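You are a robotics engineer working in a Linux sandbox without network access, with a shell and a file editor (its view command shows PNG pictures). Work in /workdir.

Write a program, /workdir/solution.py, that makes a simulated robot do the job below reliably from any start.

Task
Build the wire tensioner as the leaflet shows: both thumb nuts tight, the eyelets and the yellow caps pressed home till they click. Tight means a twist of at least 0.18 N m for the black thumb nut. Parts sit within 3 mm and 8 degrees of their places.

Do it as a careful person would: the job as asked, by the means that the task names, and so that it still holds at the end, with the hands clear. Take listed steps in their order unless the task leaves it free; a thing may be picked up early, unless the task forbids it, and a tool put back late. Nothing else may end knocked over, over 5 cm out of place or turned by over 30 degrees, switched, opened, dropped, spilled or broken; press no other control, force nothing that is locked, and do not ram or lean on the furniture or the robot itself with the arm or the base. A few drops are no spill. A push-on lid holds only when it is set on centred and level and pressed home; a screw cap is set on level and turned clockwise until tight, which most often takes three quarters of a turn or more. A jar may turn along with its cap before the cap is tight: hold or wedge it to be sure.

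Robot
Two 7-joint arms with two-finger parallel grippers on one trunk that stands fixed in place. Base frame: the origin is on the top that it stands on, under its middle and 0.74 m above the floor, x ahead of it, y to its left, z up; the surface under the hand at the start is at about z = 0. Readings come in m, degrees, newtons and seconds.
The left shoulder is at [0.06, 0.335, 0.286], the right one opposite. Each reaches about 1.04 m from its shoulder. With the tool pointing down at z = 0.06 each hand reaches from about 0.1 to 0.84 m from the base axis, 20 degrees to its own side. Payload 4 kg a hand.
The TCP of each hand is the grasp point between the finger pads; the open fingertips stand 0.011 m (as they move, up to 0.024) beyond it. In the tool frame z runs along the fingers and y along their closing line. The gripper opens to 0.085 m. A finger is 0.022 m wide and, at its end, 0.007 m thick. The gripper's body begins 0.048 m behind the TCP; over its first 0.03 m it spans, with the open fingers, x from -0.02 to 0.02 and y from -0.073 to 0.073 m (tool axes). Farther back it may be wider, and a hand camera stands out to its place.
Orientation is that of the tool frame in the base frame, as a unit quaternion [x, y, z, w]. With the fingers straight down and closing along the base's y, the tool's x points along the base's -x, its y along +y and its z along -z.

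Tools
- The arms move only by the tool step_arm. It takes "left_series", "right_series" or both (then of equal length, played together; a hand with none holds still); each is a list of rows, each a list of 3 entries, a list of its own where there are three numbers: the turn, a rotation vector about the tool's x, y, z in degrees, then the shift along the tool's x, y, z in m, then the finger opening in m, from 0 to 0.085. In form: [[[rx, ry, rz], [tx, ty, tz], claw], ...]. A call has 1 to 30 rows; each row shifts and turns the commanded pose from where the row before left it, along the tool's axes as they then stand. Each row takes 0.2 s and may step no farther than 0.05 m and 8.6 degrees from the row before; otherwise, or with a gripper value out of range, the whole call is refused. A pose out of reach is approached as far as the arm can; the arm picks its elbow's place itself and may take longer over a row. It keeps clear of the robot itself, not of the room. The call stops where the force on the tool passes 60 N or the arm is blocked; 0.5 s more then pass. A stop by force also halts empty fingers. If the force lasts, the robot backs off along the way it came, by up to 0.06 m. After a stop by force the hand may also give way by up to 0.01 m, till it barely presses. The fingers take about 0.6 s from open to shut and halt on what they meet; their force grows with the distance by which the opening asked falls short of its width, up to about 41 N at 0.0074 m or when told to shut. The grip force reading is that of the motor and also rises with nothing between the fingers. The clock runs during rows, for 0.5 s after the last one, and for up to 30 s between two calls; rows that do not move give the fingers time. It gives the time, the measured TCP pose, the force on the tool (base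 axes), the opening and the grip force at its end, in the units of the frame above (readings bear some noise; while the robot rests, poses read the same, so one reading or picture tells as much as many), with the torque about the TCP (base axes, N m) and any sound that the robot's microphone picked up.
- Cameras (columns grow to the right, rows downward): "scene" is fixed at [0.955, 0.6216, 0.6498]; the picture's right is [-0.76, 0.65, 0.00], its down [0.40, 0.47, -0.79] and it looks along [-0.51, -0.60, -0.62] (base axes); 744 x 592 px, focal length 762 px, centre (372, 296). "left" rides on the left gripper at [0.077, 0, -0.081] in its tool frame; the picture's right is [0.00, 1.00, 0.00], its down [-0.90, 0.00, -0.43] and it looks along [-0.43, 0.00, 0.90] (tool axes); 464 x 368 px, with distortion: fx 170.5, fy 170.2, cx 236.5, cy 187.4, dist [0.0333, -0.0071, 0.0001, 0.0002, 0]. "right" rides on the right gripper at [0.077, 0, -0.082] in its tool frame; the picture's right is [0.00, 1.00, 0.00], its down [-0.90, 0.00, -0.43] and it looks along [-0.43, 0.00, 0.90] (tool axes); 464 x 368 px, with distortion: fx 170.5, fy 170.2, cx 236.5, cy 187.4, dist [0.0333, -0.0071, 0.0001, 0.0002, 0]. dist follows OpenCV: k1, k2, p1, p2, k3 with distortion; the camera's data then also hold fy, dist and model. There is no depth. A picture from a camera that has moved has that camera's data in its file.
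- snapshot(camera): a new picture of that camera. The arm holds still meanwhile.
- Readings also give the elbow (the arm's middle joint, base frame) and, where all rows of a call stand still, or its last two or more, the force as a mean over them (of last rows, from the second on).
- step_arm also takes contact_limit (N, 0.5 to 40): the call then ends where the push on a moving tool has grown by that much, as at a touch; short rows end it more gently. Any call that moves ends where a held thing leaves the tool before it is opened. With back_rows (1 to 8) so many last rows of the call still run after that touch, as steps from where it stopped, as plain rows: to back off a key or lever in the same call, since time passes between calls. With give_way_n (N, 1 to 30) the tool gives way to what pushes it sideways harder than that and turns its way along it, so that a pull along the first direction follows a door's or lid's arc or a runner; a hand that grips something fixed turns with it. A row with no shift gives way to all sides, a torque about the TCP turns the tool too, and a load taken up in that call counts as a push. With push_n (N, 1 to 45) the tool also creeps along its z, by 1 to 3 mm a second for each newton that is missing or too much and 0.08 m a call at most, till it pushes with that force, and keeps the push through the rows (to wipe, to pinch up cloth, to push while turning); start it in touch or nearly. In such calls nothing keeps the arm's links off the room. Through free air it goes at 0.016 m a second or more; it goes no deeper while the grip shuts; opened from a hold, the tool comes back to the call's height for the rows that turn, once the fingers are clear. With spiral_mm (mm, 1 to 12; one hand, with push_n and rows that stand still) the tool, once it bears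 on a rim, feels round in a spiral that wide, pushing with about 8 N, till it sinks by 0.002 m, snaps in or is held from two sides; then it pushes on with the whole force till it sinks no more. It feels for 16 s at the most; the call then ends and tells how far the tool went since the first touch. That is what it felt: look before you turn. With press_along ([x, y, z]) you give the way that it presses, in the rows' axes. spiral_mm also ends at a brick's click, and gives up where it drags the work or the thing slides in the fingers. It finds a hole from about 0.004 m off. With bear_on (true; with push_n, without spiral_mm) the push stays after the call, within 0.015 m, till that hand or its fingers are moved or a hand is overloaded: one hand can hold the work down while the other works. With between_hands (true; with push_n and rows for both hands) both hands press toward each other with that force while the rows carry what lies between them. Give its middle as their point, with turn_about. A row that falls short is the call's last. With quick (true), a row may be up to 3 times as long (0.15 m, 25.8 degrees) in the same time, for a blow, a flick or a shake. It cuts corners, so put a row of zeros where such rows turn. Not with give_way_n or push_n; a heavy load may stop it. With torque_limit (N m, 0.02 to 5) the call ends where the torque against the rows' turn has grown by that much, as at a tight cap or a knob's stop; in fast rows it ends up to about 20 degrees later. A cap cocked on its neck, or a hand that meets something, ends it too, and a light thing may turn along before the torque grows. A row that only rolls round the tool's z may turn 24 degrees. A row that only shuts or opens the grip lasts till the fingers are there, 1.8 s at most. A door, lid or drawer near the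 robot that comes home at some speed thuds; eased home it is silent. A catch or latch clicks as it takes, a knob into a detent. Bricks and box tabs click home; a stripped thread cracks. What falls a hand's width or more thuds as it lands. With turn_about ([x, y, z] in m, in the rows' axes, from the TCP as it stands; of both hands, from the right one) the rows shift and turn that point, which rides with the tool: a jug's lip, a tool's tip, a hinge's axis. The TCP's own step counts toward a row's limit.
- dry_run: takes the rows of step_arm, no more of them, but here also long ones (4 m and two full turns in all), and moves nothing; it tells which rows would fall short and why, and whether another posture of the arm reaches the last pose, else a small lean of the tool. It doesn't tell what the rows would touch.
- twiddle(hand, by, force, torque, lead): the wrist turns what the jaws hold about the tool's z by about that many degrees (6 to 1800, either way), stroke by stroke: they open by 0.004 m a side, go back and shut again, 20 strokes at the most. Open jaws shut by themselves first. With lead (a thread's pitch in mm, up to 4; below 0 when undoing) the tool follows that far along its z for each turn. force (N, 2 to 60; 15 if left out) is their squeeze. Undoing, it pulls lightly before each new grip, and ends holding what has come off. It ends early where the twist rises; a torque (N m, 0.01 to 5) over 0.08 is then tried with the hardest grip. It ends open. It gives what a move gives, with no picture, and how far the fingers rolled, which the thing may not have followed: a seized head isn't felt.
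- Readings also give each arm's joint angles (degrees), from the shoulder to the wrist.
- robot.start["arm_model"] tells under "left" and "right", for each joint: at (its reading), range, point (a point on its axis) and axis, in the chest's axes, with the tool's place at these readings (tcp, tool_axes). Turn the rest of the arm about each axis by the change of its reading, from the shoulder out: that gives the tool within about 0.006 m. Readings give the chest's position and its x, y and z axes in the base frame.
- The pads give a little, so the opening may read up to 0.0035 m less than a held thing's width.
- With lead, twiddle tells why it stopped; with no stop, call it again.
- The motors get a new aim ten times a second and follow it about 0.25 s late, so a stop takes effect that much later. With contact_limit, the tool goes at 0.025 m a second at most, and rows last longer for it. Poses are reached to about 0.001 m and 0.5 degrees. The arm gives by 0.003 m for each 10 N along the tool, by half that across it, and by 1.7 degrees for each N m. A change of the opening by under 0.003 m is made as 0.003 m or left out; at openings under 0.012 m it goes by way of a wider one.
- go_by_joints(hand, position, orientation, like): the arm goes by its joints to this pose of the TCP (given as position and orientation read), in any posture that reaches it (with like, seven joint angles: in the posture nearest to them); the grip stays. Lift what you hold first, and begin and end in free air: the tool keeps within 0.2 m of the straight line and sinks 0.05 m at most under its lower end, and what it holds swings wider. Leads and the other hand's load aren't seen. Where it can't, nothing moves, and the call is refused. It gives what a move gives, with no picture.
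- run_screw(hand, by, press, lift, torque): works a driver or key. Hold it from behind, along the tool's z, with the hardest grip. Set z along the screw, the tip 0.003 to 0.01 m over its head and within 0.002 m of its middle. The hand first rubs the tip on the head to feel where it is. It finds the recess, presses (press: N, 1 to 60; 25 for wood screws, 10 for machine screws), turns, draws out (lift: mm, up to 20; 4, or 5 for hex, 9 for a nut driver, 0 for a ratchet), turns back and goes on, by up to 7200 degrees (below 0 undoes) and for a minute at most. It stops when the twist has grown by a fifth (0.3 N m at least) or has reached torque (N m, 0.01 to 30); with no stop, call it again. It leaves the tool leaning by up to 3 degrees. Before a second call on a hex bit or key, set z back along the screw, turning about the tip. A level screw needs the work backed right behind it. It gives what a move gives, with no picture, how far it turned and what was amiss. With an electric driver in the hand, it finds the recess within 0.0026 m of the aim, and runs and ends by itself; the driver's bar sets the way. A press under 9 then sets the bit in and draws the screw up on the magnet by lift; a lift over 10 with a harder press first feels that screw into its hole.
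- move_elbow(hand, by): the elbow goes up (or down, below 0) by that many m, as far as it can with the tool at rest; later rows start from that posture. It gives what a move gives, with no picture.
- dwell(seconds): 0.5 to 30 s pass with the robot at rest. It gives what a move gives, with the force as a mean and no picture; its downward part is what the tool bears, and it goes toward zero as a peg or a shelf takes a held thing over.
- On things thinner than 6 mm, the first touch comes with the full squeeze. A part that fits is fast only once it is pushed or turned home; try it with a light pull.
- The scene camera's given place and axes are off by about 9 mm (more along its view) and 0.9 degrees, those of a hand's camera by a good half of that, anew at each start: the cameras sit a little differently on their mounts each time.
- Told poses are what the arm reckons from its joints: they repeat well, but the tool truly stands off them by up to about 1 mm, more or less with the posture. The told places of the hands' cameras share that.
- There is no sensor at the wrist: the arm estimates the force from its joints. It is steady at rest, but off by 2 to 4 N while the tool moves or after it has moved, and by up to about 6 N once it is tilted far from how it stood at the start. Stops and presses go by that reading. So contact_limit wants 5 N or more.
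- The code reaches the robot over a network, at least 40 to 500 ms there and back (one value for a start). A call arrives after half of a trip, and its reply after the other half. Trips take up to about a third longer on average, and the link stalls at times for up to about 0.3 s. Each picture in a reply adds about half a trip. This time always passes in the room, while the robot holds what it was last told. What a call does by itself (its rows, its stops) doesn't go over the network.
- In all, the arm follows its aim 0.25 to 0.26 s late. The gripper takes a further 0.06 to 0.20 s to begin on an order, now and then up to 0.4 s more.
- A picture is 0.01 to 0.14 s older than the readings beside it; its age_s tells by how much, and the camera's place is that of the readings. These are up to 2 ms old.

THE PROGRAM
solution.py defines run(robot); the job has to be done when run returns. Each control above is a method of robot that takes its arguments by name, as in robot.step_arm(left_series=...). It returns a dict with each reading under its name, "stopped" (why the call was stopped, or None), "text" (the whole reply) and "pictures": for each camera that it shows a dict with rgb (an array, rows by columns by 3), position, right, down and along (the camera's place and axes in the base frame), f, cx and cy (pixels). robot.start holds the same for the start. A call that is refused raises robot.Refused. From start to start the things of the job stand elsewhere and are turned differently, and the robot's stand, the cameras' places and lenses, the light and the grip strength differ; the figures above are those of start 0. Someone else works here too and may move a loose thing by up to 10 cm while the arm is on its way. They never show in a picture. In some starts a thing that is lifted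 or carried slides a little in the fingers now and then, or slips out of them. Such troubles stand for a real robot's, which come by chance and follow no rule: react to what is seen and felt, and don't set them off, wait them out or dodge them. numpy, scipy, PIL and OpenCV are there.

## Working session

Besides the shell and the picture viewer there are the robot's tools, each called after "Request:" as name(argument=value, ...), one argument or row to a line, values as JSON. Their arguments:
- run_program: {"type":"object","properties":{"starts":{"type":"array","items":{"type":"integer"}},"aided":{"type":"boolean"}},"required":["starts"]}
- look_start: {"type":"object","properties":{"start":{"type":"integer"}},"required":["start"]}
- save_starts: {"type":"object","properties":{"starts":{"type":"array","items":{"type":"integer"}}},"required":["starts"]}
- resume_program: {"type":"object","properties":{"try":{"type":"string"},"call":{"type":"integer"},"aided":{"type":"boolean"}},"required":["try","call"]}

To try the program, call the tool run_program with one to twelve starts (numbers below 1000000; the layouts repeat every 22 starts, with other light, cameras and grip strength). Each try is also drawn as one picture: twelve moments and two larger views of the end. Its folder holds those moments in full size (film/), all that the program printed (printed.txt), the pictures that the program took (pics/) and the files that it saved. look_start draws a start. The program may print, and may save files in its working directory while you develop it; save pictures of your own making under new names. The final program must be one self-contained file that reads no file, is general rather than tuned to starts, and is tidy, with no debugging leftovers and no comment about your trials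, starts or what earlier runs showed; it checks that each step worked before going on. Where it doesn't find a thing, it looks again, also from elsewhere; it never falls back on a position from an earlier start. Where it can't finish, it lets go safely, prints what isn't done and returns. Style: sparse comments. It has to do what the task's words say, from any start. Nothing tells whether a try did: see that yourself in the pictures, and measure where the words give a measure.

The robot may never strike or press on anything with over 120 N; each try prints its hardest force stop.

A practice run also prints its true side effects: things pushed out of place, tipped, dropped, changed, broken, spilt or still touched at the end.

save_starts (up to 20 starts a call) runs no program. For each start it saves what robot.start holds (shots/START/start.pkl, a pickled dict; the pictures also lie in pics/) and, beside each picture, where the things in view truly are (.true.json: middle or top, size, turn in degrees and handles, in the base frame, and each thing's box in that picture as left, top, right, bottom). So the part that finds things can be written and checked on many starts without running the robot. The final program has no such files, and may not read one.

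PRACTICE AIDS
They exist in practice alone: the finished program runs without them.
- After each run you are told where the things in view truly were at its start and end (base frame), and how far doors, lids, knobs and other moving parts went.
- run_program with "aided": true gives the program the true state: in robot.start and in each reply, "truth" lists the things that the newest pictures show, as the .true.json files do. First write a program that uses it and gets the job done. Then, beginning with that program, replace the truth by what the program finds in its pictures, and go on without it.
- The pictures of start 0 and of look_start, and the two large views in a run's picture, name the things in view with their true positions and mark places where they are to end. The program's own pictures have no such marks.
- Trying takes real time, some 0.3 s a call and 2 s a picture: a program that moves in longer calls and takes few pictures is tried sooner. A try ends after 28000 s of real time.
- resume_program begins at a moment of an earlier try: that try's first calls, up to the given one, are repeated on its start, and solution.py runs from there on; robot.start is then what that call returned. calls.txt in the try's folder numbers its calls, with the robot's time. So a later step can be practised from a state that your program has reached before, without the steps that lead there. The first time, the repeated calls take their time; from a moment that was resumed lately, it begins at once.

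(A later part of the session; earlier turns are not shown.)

```bash
cd /workdir; cat src/b_vision.py
```

```text
# ---------------------------------------------------------------- vision

def shrunk(mask, size):
    return cv2.erode(mask.astype(np.uint8), np.ones((size, size), np.uint8)) > 0


class View:
    """One picture with its camera, sorted into table, plate, coloured things and black, grey or white ones.
    `mount` corrects the camera's told place."""

    def __init__(self, picture, mount=None):
        self.image = np.asarray(picture['rgb'], np.float32)
        self.told = frame_from(picture['position'], [picture['right'], picture['down'], picture['along']])
        self.focal = np.array([picture['f'], picture.get('fy', picture['f'])])
        self.centre = np.array([picture['cx'], picture['cy']])
        self.lens = np.array(picture.get('dist', np.zeros(5)), float)
        self.size = np.array(self.image.shape[1::-1])
        self.remount(np.zeros(6) if mount is None else mount)
        r, g, b = cv2.split(cv2.GaussianBlur(self.image, (0, 0), .6))
        tinted = .8 * np.maximum(g, b) - r > 8
        self.green, self.blue = tinted & (g > b), tinted & (b > 1.2 * g)
        self.ground = self.green | self.blue
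        self.warm = ~tinted & ((r - g > .12 * r + 8) | (g - b > .35 * g + 15) | (r - g > 18) & (b > g + 4))
        self.plain = ~tinted & ~self.warm
        self.white = min(255, 1.7 * np.median(g[self.green])) if self.green.any() else 238.

    def remount(self, mount):
        self.pose = self.told @ nudge(mount)
        self.eye = self.pose[:3, 3]

    def project(self, points, pose=None):
        local = carry(inv(self.pose if pose is None else pose), points)
        x, y = np.moveaxis(local[..., :2] / np.maximum(local[..., 2:], 1e-6), -1, 0)
        k1, k2, p1, p2 = self.lens[:4]
        r2 = x * x + y * y
        radial = 1 + k1 * r2 + k2 * r2 * r2
        bent = np.stack([x * radial + 2 * p1 * x * y + p2 * (r2 + 2 * x * x),
                         y * radial + p1 * (r2 + 2 * y * y) + 2 * p2 * x * y], -1)
        return np.where(r2[..., None] < 4.5, bent * self.focal + self.centre, -1e4)

    def shows(self, pixels, border=2):
        return ((pixels > border) & (pixels < self.size - 1 - border)).all(-1)

    def on_plane(self, pixels, z):
        matrix = np.array([[self.focal[0], 0, self.centre[0]], [0, self.focal[1], self.centre[1]], [0, 0, 1]])
        flat = cv2.undistortPoints(np.asarray(pixels, float).reshape(-1, 1, 2), matrix, self.lens)[:, 0]
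        rays = np.c_[flat, np.ones(len(flat))] @ self.pose[:3, :3].T
        return self.eye + rays * (z - self.eye[2]) / np.minimum(rays[:, 2:], -1e-3)

    def read(self, image, points):
        """The image's values where the points appear, and whether they do."""
        pixels = self.project(points)
        column, row = np.clip(pixels.round().astype(int), 0, self.size - 1).T
        return image[row, column], self.shows(pixels)

    def shape(self, prisms, pose):
        """The pixels that a part covers."""
        shape = np.zeros(self.ground.shape, np.uint8)
        for prism in prisms:
            top = rim(prism, LIGHT)[:, :3]
            pixels = self.project(carry(pose, np.vstack([top, top - (0, 0, prism[6] - prism[5])])))
            cv2.fillConvexPoly(shape, cv2.convexHull(pixels.round().astype(np.int32)), 1)
        return shape > 0

    def margin(self, kind, pose):
        """The pixels just inside the contour of a part."""
        shape = self.shape(kind.prisms, pose)
        return (shape > shrunk(shape, 17)) & shrunk(self.plain if kind.colour == 'plain' else self.warm, 5)

    def whiteness(self, mask):
        return np.percentile(self.image[mask][:, 0], 70) / self.white

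    def edges(self, outline, pose, reach, any_tone=False):
        """For each outline sample in view: its point, the edge found across it, the edge's normal, a weight."""
        normals = outline[:, 3:6] @ pose[:3, :3].T
        facing = ((self.eye - carry(pose, outline[:, :3])) * normals).sum(1) > 0
        local = outline[:, :3] - np.outer(facing * outline[:, 6], (0, 0, 1))
        points = carry(pose, local)
        pixels = self.project(points)
        along = self.project(points + 1e-4 * np.cross(pose[:3, 2], normals)) - pixels
        across = along[:, ::-1] * (1, -1) / (norm(along, axis=1, keepdims=True) + 1e-12)
        across *= np.sign(((self.project(points + 1e-4 * normals) - pixels) * across).sum(1, keepdims=True))
        offsets = np.arange(-reach - 1.5, reach + 1.51, .25)
        lines = (pixels[:, None] + offsets[:, None] * across[:, None]).astype(np.float32)
        profile = cv2.remap(self.image, lines[..., 0], lines[..., 1], cv2.INTER_CUBIC)
        steps = profile[:, :-8] - profile[:, 8:]
        steps = norm(steps, axis=2) if any_tone else (steps * outline[:, None, 7:]).sum(2)
        peak = steps.argmax(1)
        inner = np.clip(peak, 2, steps.shape[1] - 3)
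        before, at, after = (steps[np.arange(len(steps)), inner + k] for k in (-2, 0, 2))
        offset = offsets[4:-4][inner] + .25 * (before - after) / np.minimum(before - 2 * at + after, -1e-6)
        weight = (peak == inner) * (at > 14) * np.where(facing & (outline[:, 6] > 0), .5, 1.)
        seen = self.shows(pixels, reach + 2)
        return local[seen], (pixels + offset[:, None] * across)[seen], across[seen], weight[seen]


def fit(views, outline, pose, reaches, free=(0, 1, 5), calibrate=False, any_tone=False):
    """Slides and turns `pose` in its own plane till the outline lies on the pictures' edges.
    Returns the pose, the share of the outline that was found there and, if asked, the cameras' mount."""
    free = list(free) + (list(range(6, 12)) if calibrate else [])
    state = np.zeros(12)
    stiffness = np.array([30, 30, 30, 3, 3, 3] * 2)[free]

    def misfit(values):
        placed = pose @ nudge(values[:6])
        if calibrate:
            for view in views:
                view.remount(values[6:])
        return np.concatenate([((view.project(carry(placed, points)) - found) * across).sum(1)
                               for view, (points, found, across, _) in zip(views, edges)])

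    for reach in reaches:
        edges = [view.edges(outline, pose @ nudge(state[:6]), reach, any_tone) for view in views]
        weight = np.concatenate([edge[3] for edge in edges])
        errors = misfit(state)
        slopes = np.array([(misfit(state + 1e-5 * np.eye(12)[k]) - errors) / 1e-5 for k in free])
        change = np.zeros(len(free))
        for _ in range(6):
            pull = slopes * weight / (1 + ((errors + change @ slopes) / max(.3, reach / 3 - .3)) ** 2)
            change = -np.linalg.solve(pull @ slopes.T + np.diag(stiffness ** 2), pull @ errors)
        state[free] += change
        errors = misfit(state)
    support = ((weight > 0) & (abs(errors) < .7)).sum() / max(len(weight), len(outline) / 2)
    return (pose @ nudge(state[:6]), support) + ((state[6:],) if calibrate else ())


def best_match(views, tests, layers, turns):
    """Tries a flat pose everywhere on the table. `tests` gives two masks of a view; a layer is (height, points,
    evidence), where `evidence` turns the numbers of views that pass each test at a place into a score."""
    cell, pad = 8 * MM, 48
    xs, ys = np.arange(-.4, 1.4, cell), np.arange(-.9, .9, cell)
    x, y = grid(xs, ys)
    counts = {height: np.zeros((2, len(x)), np.float32) for height, _, _ in layers}
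    for view in views:
        masks = np.dstack(tests(view))
        for height in counts:
            values, seen = view.read(masks, np.c_[x, y, np.full(len(x), height)])
            counts[height] += values.T * seen
    maps = [np.pad(evidence(*counts[height]).astype(np.float32).reshape(len(ys), -1), pad)
            for height, _, evidence in layers]
    best_score, best_pose = -np.inf, None
    for yaw in turns:
        score = 0
        for layer, (_, points, _) in zip(maps, layers):
            for i, j in (points @ frame(yaw=yaw)[:2, :2].T / cell).round().astype(int) + pad:
                score = score + layer[j:j + len(ys), i:i + len(xs)]
        k = score.argmax()
        if score.flat[k] > best_score:
            best_score, best_pose = score.flat[k], frame(x[k], y[k], 0, yaw)
    return best_pose, best_score / sum(len(points) for _, points, _ in layers)


def patch(xs, ys):
    return np.c_[tuple(grid(xs, ys))] * MM


ON_PLATE = patch(np.linspace(-138, 138, 10), np.linspace(-63, 63, 5))
OFF_PLATE = np.vstack([patch(np.linspace(-140, 140, 10), [-88, 88]), patch([-163, 163], np.linspace(-65, 65, 5))])


def find_plate(views):
    """The plate's rough pose, up to half a turn, or None."""
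    layers = [(PLATE_TOP, ON_PLATE, lambda green, blue: np.sign(blue - green)),
              (PLATE_TOP, OFF_PLATE, lambda green, blue: np.sign(green - blue))]
    pose, score = best_match(views, lambda view: (view.green, view.blue), layers, np.arange(0, 180, 3))
    return pose if score > .25 else None


def plate_has_left(view, plate):
    def showing(mask, points, height=PLATE_TOP):
        points = carry(plate, np.c_[points, np.full(len(points), height)])
        values, seen = view.read(mask, points)
        return values & seen & (norm(points - view.eye, axis=1) < min(.45, 2.5 * view.eye[2]))

    right = showing(view.blue, ON_PLATE).sum() + showing(view.green, OFF_PLATE).sum()
    wrong = showing(view.green, ON_PLATE).sum() + (showing(view.blue, OFF_PLATE) & showing(view.blue, OFF_PLATE, 0)).sum()
    return wrong > 3 + .06 * right


def find_leaflet(views):
    """The middle of the stand's front edge, x pointing to its back, or None. No ray through its face
    can have reached the table, and the table shows in front of it and on both sides."""
    def tests(view):
        blue = cv2.blur(view.blue.astype(np.float32), (25, 25))
        light = view.image[..., 2] > 90
        paper = cv2.blur((view.plain & light).astype(np.float32), (25, 25))
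        return view.green | view.blue & (paper < .03), light & (paper > .1) & (blue > .02)

    half, slope = LEAFLET_WIDTH / 2, np.radians(LEAFLET_SLOPE)
    across = np.linspace(12 - half, half - 12, 12)
    layers = [(0., patch([-12, -30], across), lambda free, printed: np.sign(free) - .3)]
    for up in (12, 60, 140, 220):
        back, height = up * np.cos(slope), round(up * np.sin(slope)) * MM
        layers += [(height, patch([back], across), lambda free, printed: np.where(free, -2, np.sign(printed))),
                   (height, patch([back - 8, back + 8], [-half - 14, half + 14]), lambda free, printed: np.sign(free))]
    pose, score = best_match(views, tests, layers, np.arange(0, 360, 4))
    if score < .3:
        return None
    foot = rim(block(20, 0, 40, LEAFLET_WIDTH, 0, 0), LIGHT, 120)
    foot[:, 2] = foot[:, 0] * np.tan(slope)
    near = [view for view in views if gap(view.pose, pose) < .7]
    return fit(near, foot[foot[:, 3] <= 0], pose, (10, 6, 3, 2))[0] if near else pose


@dataclass(eq=False)
class Thing:
    """A loose part, or with no kind anything else that lies on the table. Till it is `checked`, it may lie any way up."""
    kind: str
    colour: str
    pose: np.ndarray
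    prisms: list
    seen_from: float
    whiteness: float
    support: float = 0.
    felt: bool = False
    checked: bool = False
    askew: bool = False
    doubt: int = 0

    @property
    def middle(self):
        return carry(self.pose, np.array([[0, 0, self.prisms[0][6] / 2]]))[0]

    @property
    def solid(self):
        return self.pose, self.prisms, 0

    @property
    def is_raised(self):
        return self.pose[2, 3] > PLATE_TOP / 3

    def distrust(self):
        self.checked, self.doubt = False, self.doubt + 1

    def covers(self, other):
        inside = distance_to([self.solid], raised(other.pose, 4 * MM)[:3, 3]) < 0
        alike = self.colour == other.colour
        reach = .75 * KINDS[other.kind].length if alike and other.kind and other.colour != 'plain' else 0
        return gap(self.pose, other.pose) < max(16, reach) * MM or inside and alike

    def merge(self, new):
        """Keeps the better of two sightings."""
        if self.kind and not new.kind:
            better = new.seen_from < min(.8 * self.seen_from, .25)
        else:
            better = new.seen_from < max(1.15 * self.seen_from, .3) or new.kind and not self.kind
        if better and not self.askew:
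            self.checked &= bool(self.kind)
            if not (self.felt and new.kind in LOOKALIKE):
                self.kind, self.prisms = new.kind, new.prisms
            self.colour, self.pose, self.seen_from, self.support = new.colour, new.pose, new.seen_from, new.support
        self.whiteness = min(self.whiteness, new.whiteness)
        return self


def colour_of(pixels):
    r, g, b = np.moveaxis(pixels, -1, 0)
    hue = (g - b) / np.maximum(r - b, 1)
    return np.select([hue > .62, hue > .22, g < .55 * r], ['yellow', 'orange', 'red'], 'pink')


def match(view, name, place, whiteness):
    """The part whose outline fits best about a place, or None. A pad passes for a disc."""
    kind, found = KINDS[name], []
    if name == 'pad' or kind.colour == 'plain' and (whiteness > .42 if name == 'nut' else whiteness < .28):
        return None
    for yaw in [-yaw_of(place)] if kind.is_round else range(0, 360, 30 if name == 'eyelet' else 90):
        start = place @ frame(yaw=yaw) @ frame(4 * MM * (name == 'eyelet'))
        pose, support = fit([view], kind.outline, start, (4, 3, 2, 1.5), (0, 1) if kind.is_round else (0, 1, 5))
        if support > (.5 if kind.colour == 'plain' else .15) and gap(pose, start) < 12 * MM:
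            found.append(Thing(name, kind.colour, pose, kind.prisms, gap(place, view.pose), whiteness, support))
    return best_of(found)


def best_of(things):
    return max(filter(None, things), key=lambda thing: thing.support, default=None)


def identify(view, colour, whiteness, contour, ground):
    """The thing that a blob shows, by the outline that fits it best."""
    corners = view.on_plane(contour, ground + 6 * MM)[:, :2]
    (x, y), sides, angle = cv2.minAreaRect((corners / MM).astype(np.float32))
    pose = frame(x * MM, y * MM, ground, angle)
    away = gap(pose, view.pose)
    if away > .75 or view.eye[2] < .4 * away:
        return None
    blur = 3 * away / view.focal[0] / MM
    slant = norm(pose[:2, 3] - view.eye[:2]) / view.eye[2]
    found = []
    for name, kind in KINDS.items():
        spread = blur + slant * kind.height / MM
        if (kind.colour == colour and .7 * kind.length - blur < max(sides) < 1.25 * kind.length + spread
                and .7 * kind.width - blur < min(sides) < 1.3 * kind.width + spread):
            found.append(match(view, name, pose, whiteness))
    if min(sides) > 10 + blur and max(sides) < 190:
        found.append(Thing(None, colour, pose, [block(0, 0, *sides, 0, 22 if max(sides) > 70 else 14)], away, whiteness))
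    return best_of(found)


def sight(view, ground_at, known=()):
    """All things that stand out whole against the table or the plate, once the known solids are cut away."""
    rest = shrunk(~np.any([view.shape(prisms, pose) for pose, prisms, _ in known], axis=0), 5) if known else True
    things = []
    for mask, is_warm in ((view.warm & rest, True), (view.plain & shrunk(~view.warm, 3) & rest, False)):
        contours, tree = cv2.findContours(mask.astype(np.uint8), cv2.RETR_CCOMP, cv2.CHAIN_APPROX_NONE)
        for contour, links in zip(contours, tree[0] if contours else ()):
            if links[3] >= 0 or not 8 <= len(contour) < 900 or not view.shows(contour).all():
                continue
            blob = cv2.drawContours(np.zeros(mask.shape, np.uint8), [contour], 0, 1, -1) > 0
            ground = ground_at(view.on_plane(contour.mean(0), PLATE_TOP)[0])
            if (view.ground if ground else view.green)[shrunk(~blob, 5) > shrunk(~blob, 11)].mean() < (.3 if known else .4):
                continue
            pixels = view.image[blob & mask]
            chroma = pixels[:, 0] - pixels[:, 1:].min(1)
            colour = str(colour_of(pixels[chroma >= np.median(chroma)].mean(0))) if is_warm else 'plain'
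            things.append(identify(view, colour, view.whiteness(blob & mask), contour, ground))
    return list(filter(None, things))


def seek(view, name, ground_at):
    """Parts of one kind near the camera, also where they touch other things or lie on them."""
    name = 'disc' if name in LOOKALIKE else name
    kind, span = KINDS[name], np.arange(-250, 250) * MM
    x, y = grid(span, span)
    points = np.c_[x, y, 0 * x] + (*view.eye[:2], kind.height + 6 * MM)
    family = view.plain if kind.colour == 'plain' else view.warm
    mask = family if kind.colour == 'plain' else family & (colour_of(view.image) == kind.colour)
    flat = binary_fill_holes(np.all(view.read(mask, points), axis=0).reshape(len(span), -1))
    cores = cv2.distanceTransform(flat.astype(np.uint8), cv2.DIST_L2, 5) > .38 * kind.width
    things = []
    for contour in cv2.findContours(cores.astype(np.uint8), cv2.RETR_EXTERNAL, cv2.CHAIN_APPROX_NONE)[0]:
        middle, sides, angle = cv2.minAreaRect(contour)
        if min(sides) > .6 * kind.width:
            continue
        pixel = view.project(points[0] + np.r_[middle, 0] * MM)
        ground, best = ground_at(view.on_plane(pixel, PLATE_TOP)[0]), None
        for z in ground + np.array([0, 6, 12, 18]) * MM:
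            place = frame(*view.on_plane(pixel, z + kind.height)[0, :2], z, angle)
            shape = view.shape(kind.prisms, place)
            thing = family[shape].mean() > .5 and match(view, name, place, view.whiteness(shape))
            if thing and thing.support > (best.support + .2 if best else .45):
                best = thing
        things.append(best)
    return list(filter(None, things))


def blurred(image, sigma):
    return cv2.GaussianBlur(np.float32(image), (0, 0), sigma)


def sample(image, pixels):
    return cv2.remap(image, np.float32(pixels), None, cv2.INTER_LINEAR, borderMode=cv2.BORDER_REPLICATE)


def cues(view, name):
    """For each pixel: how far it is outside the areas of a part's colour, and whether it looks like a mark."""
    colour, red = KINDS[name].colour, view.image[..., 0]
    if colour == 'plain':
        white = view.image.max(2) / view.white
        body = view.plain & (white < .42 if name == 'nut' else white > .28 * (name != 'wheel'))
    else:
        body = view.warm & (colour_of(view.image) == colour)
    body = binary_fill_holes(body)
    inside, outside = shrunk(body, 3), shrunk(~body, 5)
    own, other = (norm(view.image - blurred(view.image * mask[..., None], 2) / (blurred(mask, 2)[..., None] + 1e-6), axis=2)
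                  for mask in (inside, outside))
    body = binary_fill_holes(shrunk(body, 5) | ~outside & (own < other)).astype(np.uint8)
    away = cv2.distanceTransform(1 - body, cv2.DIST_L2, 5) - cv2.distanceTransform(body, cv2.DIST_L2, 5) + body
    marked = (red < .72 * cv2.morphologyEx(red, cv2.MORPH_CLOSE, np.ones((15, 15)))) | view.plain & (colour != 'plain')
    return blurred(away.clip(-50, 50) - (.5 if colour == 'plain' else 1), .7), blurred(2. * marked - 1, 1)


def contours(view, points, directions):
    """Twice as many pixels as directions on the convex contour of each set of points."""
    pixels = view.project(points)
    outer = np.take_along_axis(pixels, (directions @ pixels.swapaxes(1, 2)).argmax(2)[..., None], 1).repeat(2, 1)
    return (outer + np.roll(outer, -1, 1)) / 2


def lie_of(views, name, place, clearance):
    """How a part lies near a place, any way up: of many poses tried and refined, the one that best matches its contour
    and marks, with a liking for level ones. Also gives the share of the contour that was found."""
    kind, random = KINDS[name], np.random.default_rng(0)
    whole = corners(kind.prisms)
    centre = (whole.min(0) + whole.max(0)) / 2
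    x, z, faces = np.transpose(kind.marks)
    whole, body, marks = whole - centre, corners(kind.body) - centre, np.c_[x, 0 * x, z] * MM - centre
    maps, directions = [cues(view, name) for view in views], ring(0, 0, 1, 0, LIGHT, 48)[:, 3:5]
    # The unknowns of a pose: its shift in mm, and a slight one of each picture.
    moves = np.vstack([(view.project(place + MM * np.eye(3)) - view.project(place[None])).T for view in views])
    moves = np.c_[moves, np.eye(len(moves))]
    terms, stiffness = block_diag(*[directions] * len(views)) @ moves, np.diag([.1] * 3 + [10] * len(moves))
    poses = frame(*(place + random.normal(0, (4 + kind.length / 10) * MM, (4000, 3))).T)
    poses[:, :3, :3] = Rotation.random(len(poses), random).as_matrix()
    poses = raised(poses, -clearance(carry(poses, whole)).min(1) / 2)
    for spread in (12, 8, 5, 3, 2, 1, 0):
        outlines = [contours(view, carry(poses, body), directions[::2]) for view in views]
        state, scale = np.zeros((len(poses), len(stiffness), 1)), 1 + spread / 5
        for _ in range(4):
            shifts = (moves @ state).reshape(len(poses), -1, 1, 2).swapaxes(0, 1)
            errors = np.hstack([sample(away, outline + shift) for (away, _), outline, shift in zip(maps, outlines, shifts)])
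            weights = 1 / (1 + (errors / scale / np.where(errors > 0, 2, .8)) ** 2)
            pull = terms.T * weights[:, None]
            state -= np.linalg.solve(pull @ terms + stiffness, pull @ errors[..., None] + stiffness @ state)
        costs = ((errors ** 2 * weights).sum(1) + 10 * (state[:, 3:] ** 2).sum((1, 2))) / len(terms) / scale ** 2
        for view, (_, marked), shift in zip(views, maps, shifts):
            facing = (poses[:, :3, 2] @ (view.eye - place) / norm(view.eye - place))[:, None] * faces
            seen = np.where(faces, np.clip(3 * facing - .9, 0, 1), .5) * sample(marked, view.project(carry(poses, marks)) + shift)
            costs -= .35 * seen.sum(1) / len(views) / np.sqrt(len(marks))
        poses[:, :3, 3] += state[:, :3, 0] * MM
        up = abs(poses[:, 2, :3])
        level = np.maximum(up[:, 2], norm(up[:, :2], axis=1) if kind.is_round else up[:, :2].max(1))
        costs += .15 * np.minimum(np.arccos(level.clip(0, 1)) / .26, 1) / scale
        costs += .1 * np.maximum(-clearance(carry(poses, whole)).min(1) / MM - 2, 0)
        order = np.argsort(costs)[:40]
        best, support = poses[order[0]], (abs(errors[order[0]]) < 1).mean()
        poses = poses[order].repeat(12, 0) @ frame(0, 0, 0, *random.normal(0, spread, (3, 480)) * (np.arange(480) % 12 > 0))
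    return best @ frame(roll=180 * (kind.reversible and best[2, 2] < 0)) @ frame(*-centre), support
```

```bash
cd /workdir; cat src/c_arm.py src/d_bench.py
```

```text
# ---------------------------------------------------------------- the arms

class Chain:
    """An arm's joints (radians), from the robot's own description of them. Works on whole arrays of postures."""
    MIDDLE = np.radians([0, 45, 0, 80, 0, 60, 0])
    LEEWAY = np.radians([150, 70, 90, 61, 140, 50, 156])

    def __init__(self, model, chest):
        self.zero = np.radians(model['at'])
        self.limits = np.radians(model['range']).T
        self.points = carry(chest, np.array(model['point']))
        self.axes = np.array(model['axis']) @ chest[:3, :3].T
        self.axes /= norm(self.axes, axis=1, keepdims=True)
        self.crosses = np.array([np.cross(np.eye(3), axis) for axis in self.axes])
        self.tool = chest @ frame_from(model['tcp'], model['tool_axes'])
        self.shoulder = self.points[1]
        limbs = np.diff([*self.points[1::2], self.tool[:3, 3]], axis=0)
        self.lengths = norm(limbs, axis=1)
        self.signs = np.ones(7)
        self.signs[::2] = np.sign((self.axes[::2] * np.vstack([(0, 0, 1), limbs])).sum(1))
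        self.flange = self.tool[:3, :3]
        for axis, angle in zip('zyzyzyz', self.zero * self.signs):
            self.flange = Rotation.from_euler(axis, -angle).as_matrix() @ self.flange

    def forward(self, q):
        """The tool's pose, and each joint's point and axis."""
        T = np.tile(np.eye(4), (len(q), 1, 1))
        points, axes = np.empty((2, len(q), 7, 3))
        for i, cross in enumerate(self.crosses):
            angle = (q[:, i] - self.zero[i])[:, None, None]
            points[:, i], axes[:, i] = T[:, :3, :3] @ self.points[i] + T[:, :3, 3], T[:, :3, :3] @ self.axes[i]
            T[:, :3, :3] = T[:, :3, :3] @ (np.eye(3) + np.sin(angle) * cross + (1 - np.cos(angle)) * cross @ cross)
            T[:, :3, 3] = points[:, i] - T[:, :3, :3] @ self.points[i]
        return T @ self.tool, points, axes

    def settle(self, q, goals, rounds=4):
        """The least change of the postures that reaches the poses; NaN where it doesn't."""
        for _ in range(rounds):
            T, points, axes = self.forward(q)
            rotation = Rotation.from_matrix(goals[..., :3, :3] @ T[:, :3, :3].transpose(0, 2, 1)).as_rotvec()
            error = np.c_[goals[..., :3, 3] - T[:, :3, 3], rotation]
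            slopes = np.dstack([np.cross(axes, T[:, None, :3, 3] - points), axes])
            change = slopes @ np.linalg.solve(slopes.transpose(0, 2, 1) @ slopes + 1e-5 * np.eye(6), error[..., None])
            q = q + change[..., 0].clip(-.4, .4)
        return np.where(norm(error, axis=1, keepdims=True) < 3e-3, q, np.nan)

    def posture(self, goals):
        """The postures with the elbow up."""
        upper, fore, hand = self.lengths
        x, y, z = (goals[:, :3, 3] - hand * goals[:, :3, 2] - self.shoulder).T
        bend = np.arccos(np.clip((x * x + y * y + z * z - upper ** 2 - fore ** 2) / (2 * upper * fore), -1, .99))
        lean = np.arctan2(np.hypot(x, y), z) - np.arctan2(fore * np.sin(bend), upper + fore * np.cos(bend))
        swing = np.arctan2(y, x)
        forearm = Rotation.from_euler('ZY', np.c_[swing, lean + bend]).as_matrix()
        W = forearm.transpose(0, 2, 1) @ goals[:, :3, :3] @ self.flange.T
        wrist = np.c_[np.arctan2(W[:, 1, 2], W[:, 0, 2]), np.arccos(W[:, 2, 2].clip(-1, 1)),
                      np.arctan2(W[:, 2, 1], -W[:, 2, 0])]
        return self.settle(np.c_[swing, lean, 0 * swing, bend, wrist] * self.signs, goals)

    def strain(self, q):
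        """How awkward each posture is; infinite near a joint's end or with the wrist stretched out."""
        used = abs(q - self.MIDDLE) / self.LEEWAY
        strain = (used ** 4).sum(1) + .5 * used[:, 6] ** 2 + 4 * np.exp(-(q[:, 5] / .45) ** 2)
        return np.where((used < 1).all(1), strain, np.inf)

    def follow(self, q, poses):
        """The postures through which the robot takes the arm along the poses, or None where it can't."""
        trail = [q]
        for pose in poses:
            q = self.settle(q[None], pose, 3)[0]
            within = (abs(q) < np.maximum(self.limits[1] - .06, abs(trail[-1]) + .002)).all()
            if not within or q[5] < min(.14, trail[0][5] - .05):
                return None
            trail.append(q)
        return np.array(trail[1:])

    def spheres(self, q, hand):
        """Centres and radii of spheres that cover the hand and the limbs."""
        T, points, _ = self.forward(q)
        shoulder, elbow, wrist = points[:, 1:2], points[:, 3:4], points[:, 5:6]
        upper, fore = np.linspace(.35, 1, 5)[:, None], np.linspace(.2, 1, 5)[:, None]
        centres = np.hstack([carry(T, hand[:, :3]), shoulder + upper * (elbow - shoulder), elbow + fore * (wrist - elbow)])
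        return centres, np.r_[hand[:, 3], [.065] * 5, [.056] * 5]

    def solids(self, q):
        T, points, _ = self.forward(q[None])
        solids = [(T[0], [cylinder(0, 0, 48, -360, -130), block(24, 0, 160, 150, -190, 25)], 20 * MM)]
        for start, (x, y, z), length in zip(points[0, 1::2], np.diff(points[0, 1::2], axis=0), self.lengths):
            limb = frame(*start, *np.degrees([np.arctan2(y, x), np.arctan2(np.hypot(x, y), z)]))
            solids.append((limb, [cylinder(0, 0, 55, -45, length / MM + 50)], 15 * MM))
        return solids


def hand_spheres(opening):
    """Rows of x, y, z and radius in the tool's frame."""
    half, tip = opening / 2 / MM, tip_length(opening) / MM
    side = ([(x, half + 3.5, tip - 3.5, 3.5) for x in (-8, 0, 8)]
            + [(x, half + 7, tip - z, 7) for x in (-5, 5) for z in (12, 22, 32)]
            + [(x, half + 15, tip - 46, 14) for x in (-7, 7)]
            + [(0, 32 + half / 2, -52, 22), (0, 50, -80, 25), (42, 20, -165, 38)])
    middle = [(0, 0, -68, 24), (-36, 0, -97, 27), (0, 0, -112, 44), (50, 0, -100, 24), (84, 0, -95, 28),
              (0, 0, -160, 51), (0, 0, -210, 51), (0, 0, -260, 51)]
    return np.vstack([side, np.multiply(side, (1, -1, 1, 1)), middle]) * MM


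def line(start, goal, stride=40 * MM):
    count = int(np.ceil(max(gap(start, goal) / stride, norm(turn(start, goal)) / 7.5, 1)))
    return [between(start, goal, k / count) for k in range(1, count + 1)]


def aloft(pose):
    return raised(pose, max(.22 - pose[2, 3], 0))


@dataclass
class Load:
    """A part in the hand: its pose in the tool's frame, whether it is `sure` to stand when it is put down,
    and pixels that it covered when it was taken."""
    kind: str
    grip: Grip
    pose: np.ndarray
    opening: float
    sure: bool
    pixels: np.ndarray = None


class Arm:
    """`pose` is where the tool is measured to be, `aim` where the rows so far have sent it."""

    def __init__(self, robot, side):
        self.robot, self.side = robot, side
        start = robot.start
        self.chain = Chain(start['arm_model'][side], frame_from(start['chest position'], start['chest axes']))
        self.mount = np.zeros(6)
        self.load = self.parking = None
        self.clicked = False
        self.read(start)
        self.claw = min(self.opening, .085)
        self.first_view = View(start['pictures'][side])
        self.camera = inv(self.pose) @ self.first_view.told

    def read(self, reply):
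        axes = Rotation.from_quat(reply[self.side + '_orientation']).as_matrix().T
        self.pose = self.aim = frame_from(reply[self.side + '_position'], axes)
        self.joints = np.radians(reply[self.side + '_joint angles'])
        self.force, self.opening = np.array(reply[self.side + '_ft_force']), reply[self.side + '_opening']
        self.stopped = reply.get('stopped')
        heard = ' '.join(text for text in reply.get('text', '').splitlines() if text.startswith('heard'))
        if 'snap' in heard or 'pop' in heard:
            self.clicked = heard.rfind('snap') > heard.rfind('pop')

    def call(self, control, **arguments):
        try:
            reply = getattr(self.robot, control)(**arguments)
        except self.robot.Refused as refusal:
            raise Retry(f'{control} was refused: {refusal}') from None
        self.read(reply)
        return reply

    def view(self):
        return View(self.robot.snapshot(camera=self.side)['pictures'][self.side], self.mount)

    def held_in(self, view):
        """The kind of the held part and its pose when the picture was taken, in a list."""
        return [(self.load.kind, view.told @ inv(self.camera) @ self.load.pose)] if self.load else []

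    def rows(self, poses):
        return [[turn(a, b).round(5).tolist(), (inv(a) @ b)[:3, 3].round(7).tolist(), self.claw]
                for a, b in zip([self.aim, *poses], poses)]

    def play(self, poses, **options):
        rows = self.rows(poses)
        for first in range(0, len(rows), 30):
            self.call('step_arm', **{self.side + '_series': rows[first:first + 30]}, **options)
            if self.stopped:
                break
        else:
            self.aim = poses[-1]
        if self.has_lost_load():
            raise Retry(f'the {self.load.kind} slipped out of the fingers')

    def has_lost_load(self):
        return self.load and self.opening < .6 * self.load.opening

    def allows(self, poses):
        rows = self.rows(poses[::-(len(poses) // 31 + 1)][::-1])
        return 'short' not in self.robot.dry_run(**{self.side + '_series': rows})['text']

    def is_at(self, goal, within=2.5 * MM):
        return gap(self.pose, goal) < within and norm(turn(self.pose, goal)) < 1.5

    def move(self, goal, within=2.5 * MM):
        """Goes straight through free air, and mends what it misses."""
        for _ in range(3):
            self.play(line(self.aim, goal))
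            self.aim = between(self.aim, self.pose, .6 if self.is_at(goal) else 1)
            if self.stopped or self.is_at(goal, within):
                break
        if self.stopped or not self.is_at(goal):
            raise Retry(f'the {self.side} hand did not get there: {self.stopped or "out of reach"}')

    def feel(self, goal):
        """Goes slowly toward the goal, as far as the first touch."""
        start = self.aim
        self.play(line(start, goal, 3 * MM), contact_limit=6)
        if self.stopped:
            way = goal[:3, 3] - start[:3, 3]
            self.aim = between(start, goal, (self.pose - start)[:3, 3] @ way / (way @ way))

    def dab(self, place):
        """Hops to above the place and presses lightly on it; returns how far below it the tool got."""
        above = raised(place, 3 * MM)
        clear = raised(self.aim, above[2, 3] - self.aim[2, 3])
        self.play([clear, clear, above, above, raised(place, -4 * MM)])
        return place[2, 3] - self.pose[2, 3]

    def search(self, place, depth, dabs):
        """Dabs ever farther round the place till the held part sinks that deep, then lets the hole centre it."""
        for k in range(dabs):
            x, y = .8 * MM * np.sqrt(k) * np.array([np.cos(2.4 * k), np.sin(2.4 * k)])
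            if self.dab(frame(x, y) @ place) > depth:
                self.play([frame(*(self.pose - self.aim)[:3, 3] - (0, 0, 3 * MM)) @ self.aim])
                return True
        return False

    def press(self, force, floor):
        """Pushes down, giving way sideways, till something clicks home; then eases off without pulling."""
        start = self.force
        for _ in range(24):
            if self.clicked or self.force[2] > force or self.pose[2, 3] < floor:
                break
            sideways = np.clip(.2 * (self.force - start)[:2], -.8, .8)
            self.play([frame(*sideways * MM, -2 * MM) @ self.aim])
            if self.stopped:
                return
        self.play([raised(self.aim, max(self.pose[2, 3] - self.aim[2, 3] - MM, 0))])

    def set_claw(self, claw):
        self.claw = claw
        self.play([self.aim])

    def let_go(self):
        opening, self.load = self.load.grip.opening, None
        self.set_claw(opening)

    def hand(self):
        """Spheres round the hand and what it holds."""
        if not self.load:
            return hand_spheres(max(self.opening, self.claw))
        kind = KINDS[self.load.kind]
        points = kind.outline[::3, :3] * (1, 1, .5)
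        radii = np.full(len(points), kind.height / 2 + 2 * MM)
        return np.vstack([hand_spheres(self.load.grip.width), np.c_[carry(self.load.pose, points), radii]])

    def lift_elbow(self):
        upright = self.chain.posture(self.pose[None])[0]
        elbows = self.chain.forward(np.array([self.joints, upright]))[1][:, 3]
        if norm(elbows[0] - elbows[1]) > .07:
            self.call('move_elbow', hand=self.side, by=.2)

    def swing(self, posture):
        """Goes by the joints, well above the table."""
        goal = self.chain.forward(posture[None])[0][0]
        self.move(aloft(self.pose))
        self.call('go_by_joints', hand=self.side, position=goal[:3, 3].tolist(), like=np.degrees(posture).tolist(),
                  orientation=Rotation.from_matrix(goal[:3, :3]).as_quat().tolist())

    def unwind(self):
        """Takes the usual posture where the arm stands twisted."""
        upright = self.chain.posture(aloft(self.pose)[None])[0]
        upright[6] = np.clip(upright[6] + 2 * np.pi * np.round((self.joints[6] - upright[6]) / 2 / np.pi), -2.7, 2.7)
        if np.isfinite(upright).all() and abs(self.joints - upright)[:6].max() > np.radians(70):
            self.swing(upright)

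    def path(self, postures):
        """Tool poses, a row apart, as the joints go straight from one posture to the next."""
        poses = []
        for a, b in zip(postures, postures[1:]):
            fine = self.chain.forward(np.linspace(a, b, 300))[0]
            fine[:, 2, 3] = np.maximum(fine[:, 2, 3], np.linspace(fine[0, 2, 3], fine[-1, 2, 3], 300))
            rows = np.cumsum(np.maximum(gap(fine[:-1], fine[1:]) / .04, norm(turn(fine[:-1], fine[1:]), axis=1) / 7))
            marks = np.linspace(0, rows[-1], int(rows[-1]) + 2)[1:]
            poses += poses[-1:] + list(fine[1:][np.searchsorted(rows, marks - 1e-9)])
        return poses

    def paced(self, poses, postures):
        """More rows wherever a joint would have to hurry, for the robot would swing the elbow out instead."""
        counts = np.ceil(np.degrees(abs(np.diff(postures, axis=0))).max(1) / 8.5).astype(int).clip(1)
        return [between(a, b, k / n) for a, b, n in zip([self.aim, *poses], poses, counts) for k in range(1, n + 1)]


# ---------------------------------------------------------------- what is known of the table

ARM_BASES = np.array([(.06, .335), (.06, -.335)])
ROBOT = [(frame(), [cylinder(0, 0, 48, 0, 110), block(-22, 0, 176, 60, 82, 108)], 6 * MM),
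         (frame(-.015, 0, .1, pitch=-15.7), [cylinder(0, 0, 26, 0, 650)], 15 * MM),
         (frame(), [cylinder(*base / MM, 47, 0, 300) for base in ARM_BASES], 12 * MM)]


class Bench:
    def __init__(self):
        self.plate = self.leaflet = self.sought = None
        self.lever = LEVER_SEAT
        self.things, self.fitted = [], []
        self.slack = 0.
        x, y = grid(np.arange(-.2, 1.08, .025), np.arange(-.7, .71, .025))
        self.cells = np.c_[x, y, 0 * x]
        self.unseen = np.ones(len(x))
        self.bare = np.zeros(len(x), bool)
        self.footholds = list(ARM_BASES)

    def seat(self, step):
        base = self.plate @ self.lever if step.on_lever else self.plate
        return base @ (self.lever if step.kind == 'lever' else step.seat)

    def fixtures(self):
        """The robot's own body, the leaflet and the wall behind it."""
        if self.leaflet is None:
            return ROBOT
        face = self.leaflet @ frame(pitch=-LEAFLET_SLOPE)
        wall = frame(yaw=90 * round(yaw_of(self.leaflet) / 90))
        wall = wall @ frame(max(self.leaflet[:2, 3] @ wall[:2, 0] + LEAFLET_DEPTH * MM, (ARM_BASES @ wall[:2, 0]).max() + .11))
        return ROBOT + [(face, [block(LEAFLET_FACE / 2, 0, LEAFLET_FACE, LEAFLET_WIDTH, -5, 0)], 12 * MM - self.slack),
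                        (self.leaflet, [block(LEAFLET_DEPTH / 2, 0, LEAFLET_DEPTH, LEAFLET_WIDTH, 0, 4)], 8 * MM - self.slack),
                        (wall, [block(1000, 0, 2000, 6000, -100, 3000)], 10 * MM)]

    def solids(self, without=None):
        """Everything to keep clear of; `slack` comes off the margins where a part is hemmed in."""
        solids = [(thing.pose, thing.prisms, MM + .008 * thing.seen_from - self.slack)
                  for thing in self.things if thing is not without]
        if self.plate is not None:
            solids += [(self.plate, PLATE, .5 * MM)] + self.built()
        return solids + self.fixtures()

    def built(self):
        return [(self.seat(step), KINDS[step.kind].prisms, 0) for step in self.fitted]

    def above_ground(self, points):
        return np.minimum(points[..., 2], distance_to([(self.plate, [block(0, 0, 300, 150, -50, 12)], 0)], points))

    def ground_at(self, point):
        on_plate = self.plate is not None and distance_to([(self.plate, PLATE[:1], 0)], point * (1, 1, 0)) < 3 * MM
        return PLATE_TOP if on_plate else 0.

    def is_loose(self, thing, view, held):
        """Whether a sighting is neither of the plate's own, nor of the robot's, nor of a held or fitted part."""
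        expected = (self.sought and thing.colour == KINDS[self.sought].colour
                    or thing.kind and any(old.kind and old.covers(thing) for old in self.things))
        if distance_to(self.fixtures(), thing.pose[:3, 3]) < 0 or thing.is_raised and not expected:
            return False
        ray = np.linspace(raised(thing.pose, thing.prisms[0][6] / 2)[:3, 3], view.eye, 120)
        parts = held + [(step.kind, self.seat(step)) for step in self.fitted]
        alike = [(pose, KINDS[kind].prisms, 0) for kind, pose in parts if KINDS[kind].colour == thing.colour or not thing.kind]
        return distance_to(alike, ray).min() > (6 if thing.is_raised else 2) * MM

    def sightings(self, view, held):
        """The loose things in a picture; a part that has gone missing is also sought where it touches others."""
        known = [thing for thing in self.things if thing.askew or self.sought and thing.kind and thing.checked]
        cut = [thing.solid for thing in known] + ([(self.plate, PLATE[1:] + LABELS, 0)] + self.built() if self.sought else [])
        things = sight(view, self.ground_at, cut)
        if self.sought:
            touching = [new for new in seek(view, self.sought, self.ground_at)
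                        if not any(thing.kind and thing.covers(new) for thing in things + known)]
            things = sight(view, self.ground_at, cut + [thing.solid for thing in touching]) + touching
        things = [thing for thing in things if thing.kind or not any(part.kind and part.covers(thing) for part in things)]
        return [thing for thing in things if self.is_loose(thing, view, held)]

    def note(self, view, held):
        """Brings the list of things up to date; returns those that the picture shows."""
        shown = []
        for new in self.sightings(view, held):
            same = [old for old in self.things if old not in shown and old.covers(new)]
            if same:
                new = min(same, key=lambda old: gap(old.pose, new.pose)).merge(new)
            else:
                self.things.append(new)
            shown.append(new)

        def bare(points, size):
            values, seen = view.read(shrunk(view.ground, size), points)
            seen &= norm(points - view.eye, axis=-1) < min(.55, 1.9 * view.eye[2])
            return values & seen, seen

        def is_stale(old):
            return (bare(old.middle[None], 7)[0][0]
                    or not old.askew and any(new.kind and new.seen_from < .3 and old.covers(new) for new in shown))

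        empty, seen = bare(self.cells, 11)
        self.unseen *= np.where(empty, 0, np.where(seen, .6, 1))
        self.bare |= empty
        self.things = [thing for thing in self.things if thing in shown or not is_stale(thing)]
        self.sort_lookalikes()
        return shown

    def wanted(self, kind):
        return sum(step.kind == kind and step not in self.fitted for step in STEPS)

    def of_kind(self, kind):
        return [thing for thing in self.things if thing.kind == kind]

    def sort_lookalikes(self):
        """Steel looks darker than a pad from some side or other; the grip tells for sure."""
        unsure = sorted((thing for thing in self.things if thing.kind in LOOKALIKE and not thing.felt),
                        key=lambda thing: thing.whiteness)
        discs = self.wanted('disc') - sum(thing.felt for thing in self.of_kind('disc'))
        pads = self.wanted('pad') - sum(thing.felt for thing in self.of_kind('pad'))
        for i, thing in enumerate(unsure):
            whole = len(unsure) >= discs + pads or min(discs, pads) <= 0
            thing.kind = 'disc' if (i < discs if whole else thing.whiteness < .9) else 'pad'
            thing.prisms = KINDS[thing.kind].prisms

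    def lies_free(self, thing):
        feet = carry(thing.pose, KINDS[thing.kind].outline[:, :3] * (1, 1, 0))
        return thing.support > .55 and not thing.askew and distance_to(self.solids(thing)[:-len(self.fixtures())], feet).min() > 0

    def free_spots(self, radius):
        """Places seen bare, with that much room, between things that are known to stand on the table."""
        cells = self.cells[self.bare]
        cells = cells[Delaunay(self.footholds).find_simplex(cells[:, :2]) >= 0]
        room = distance_to(self.solids(), cells + (0, 0, 5 * MM))
        return cells[room > min(radius, room.max() - 10 * MM)]
```

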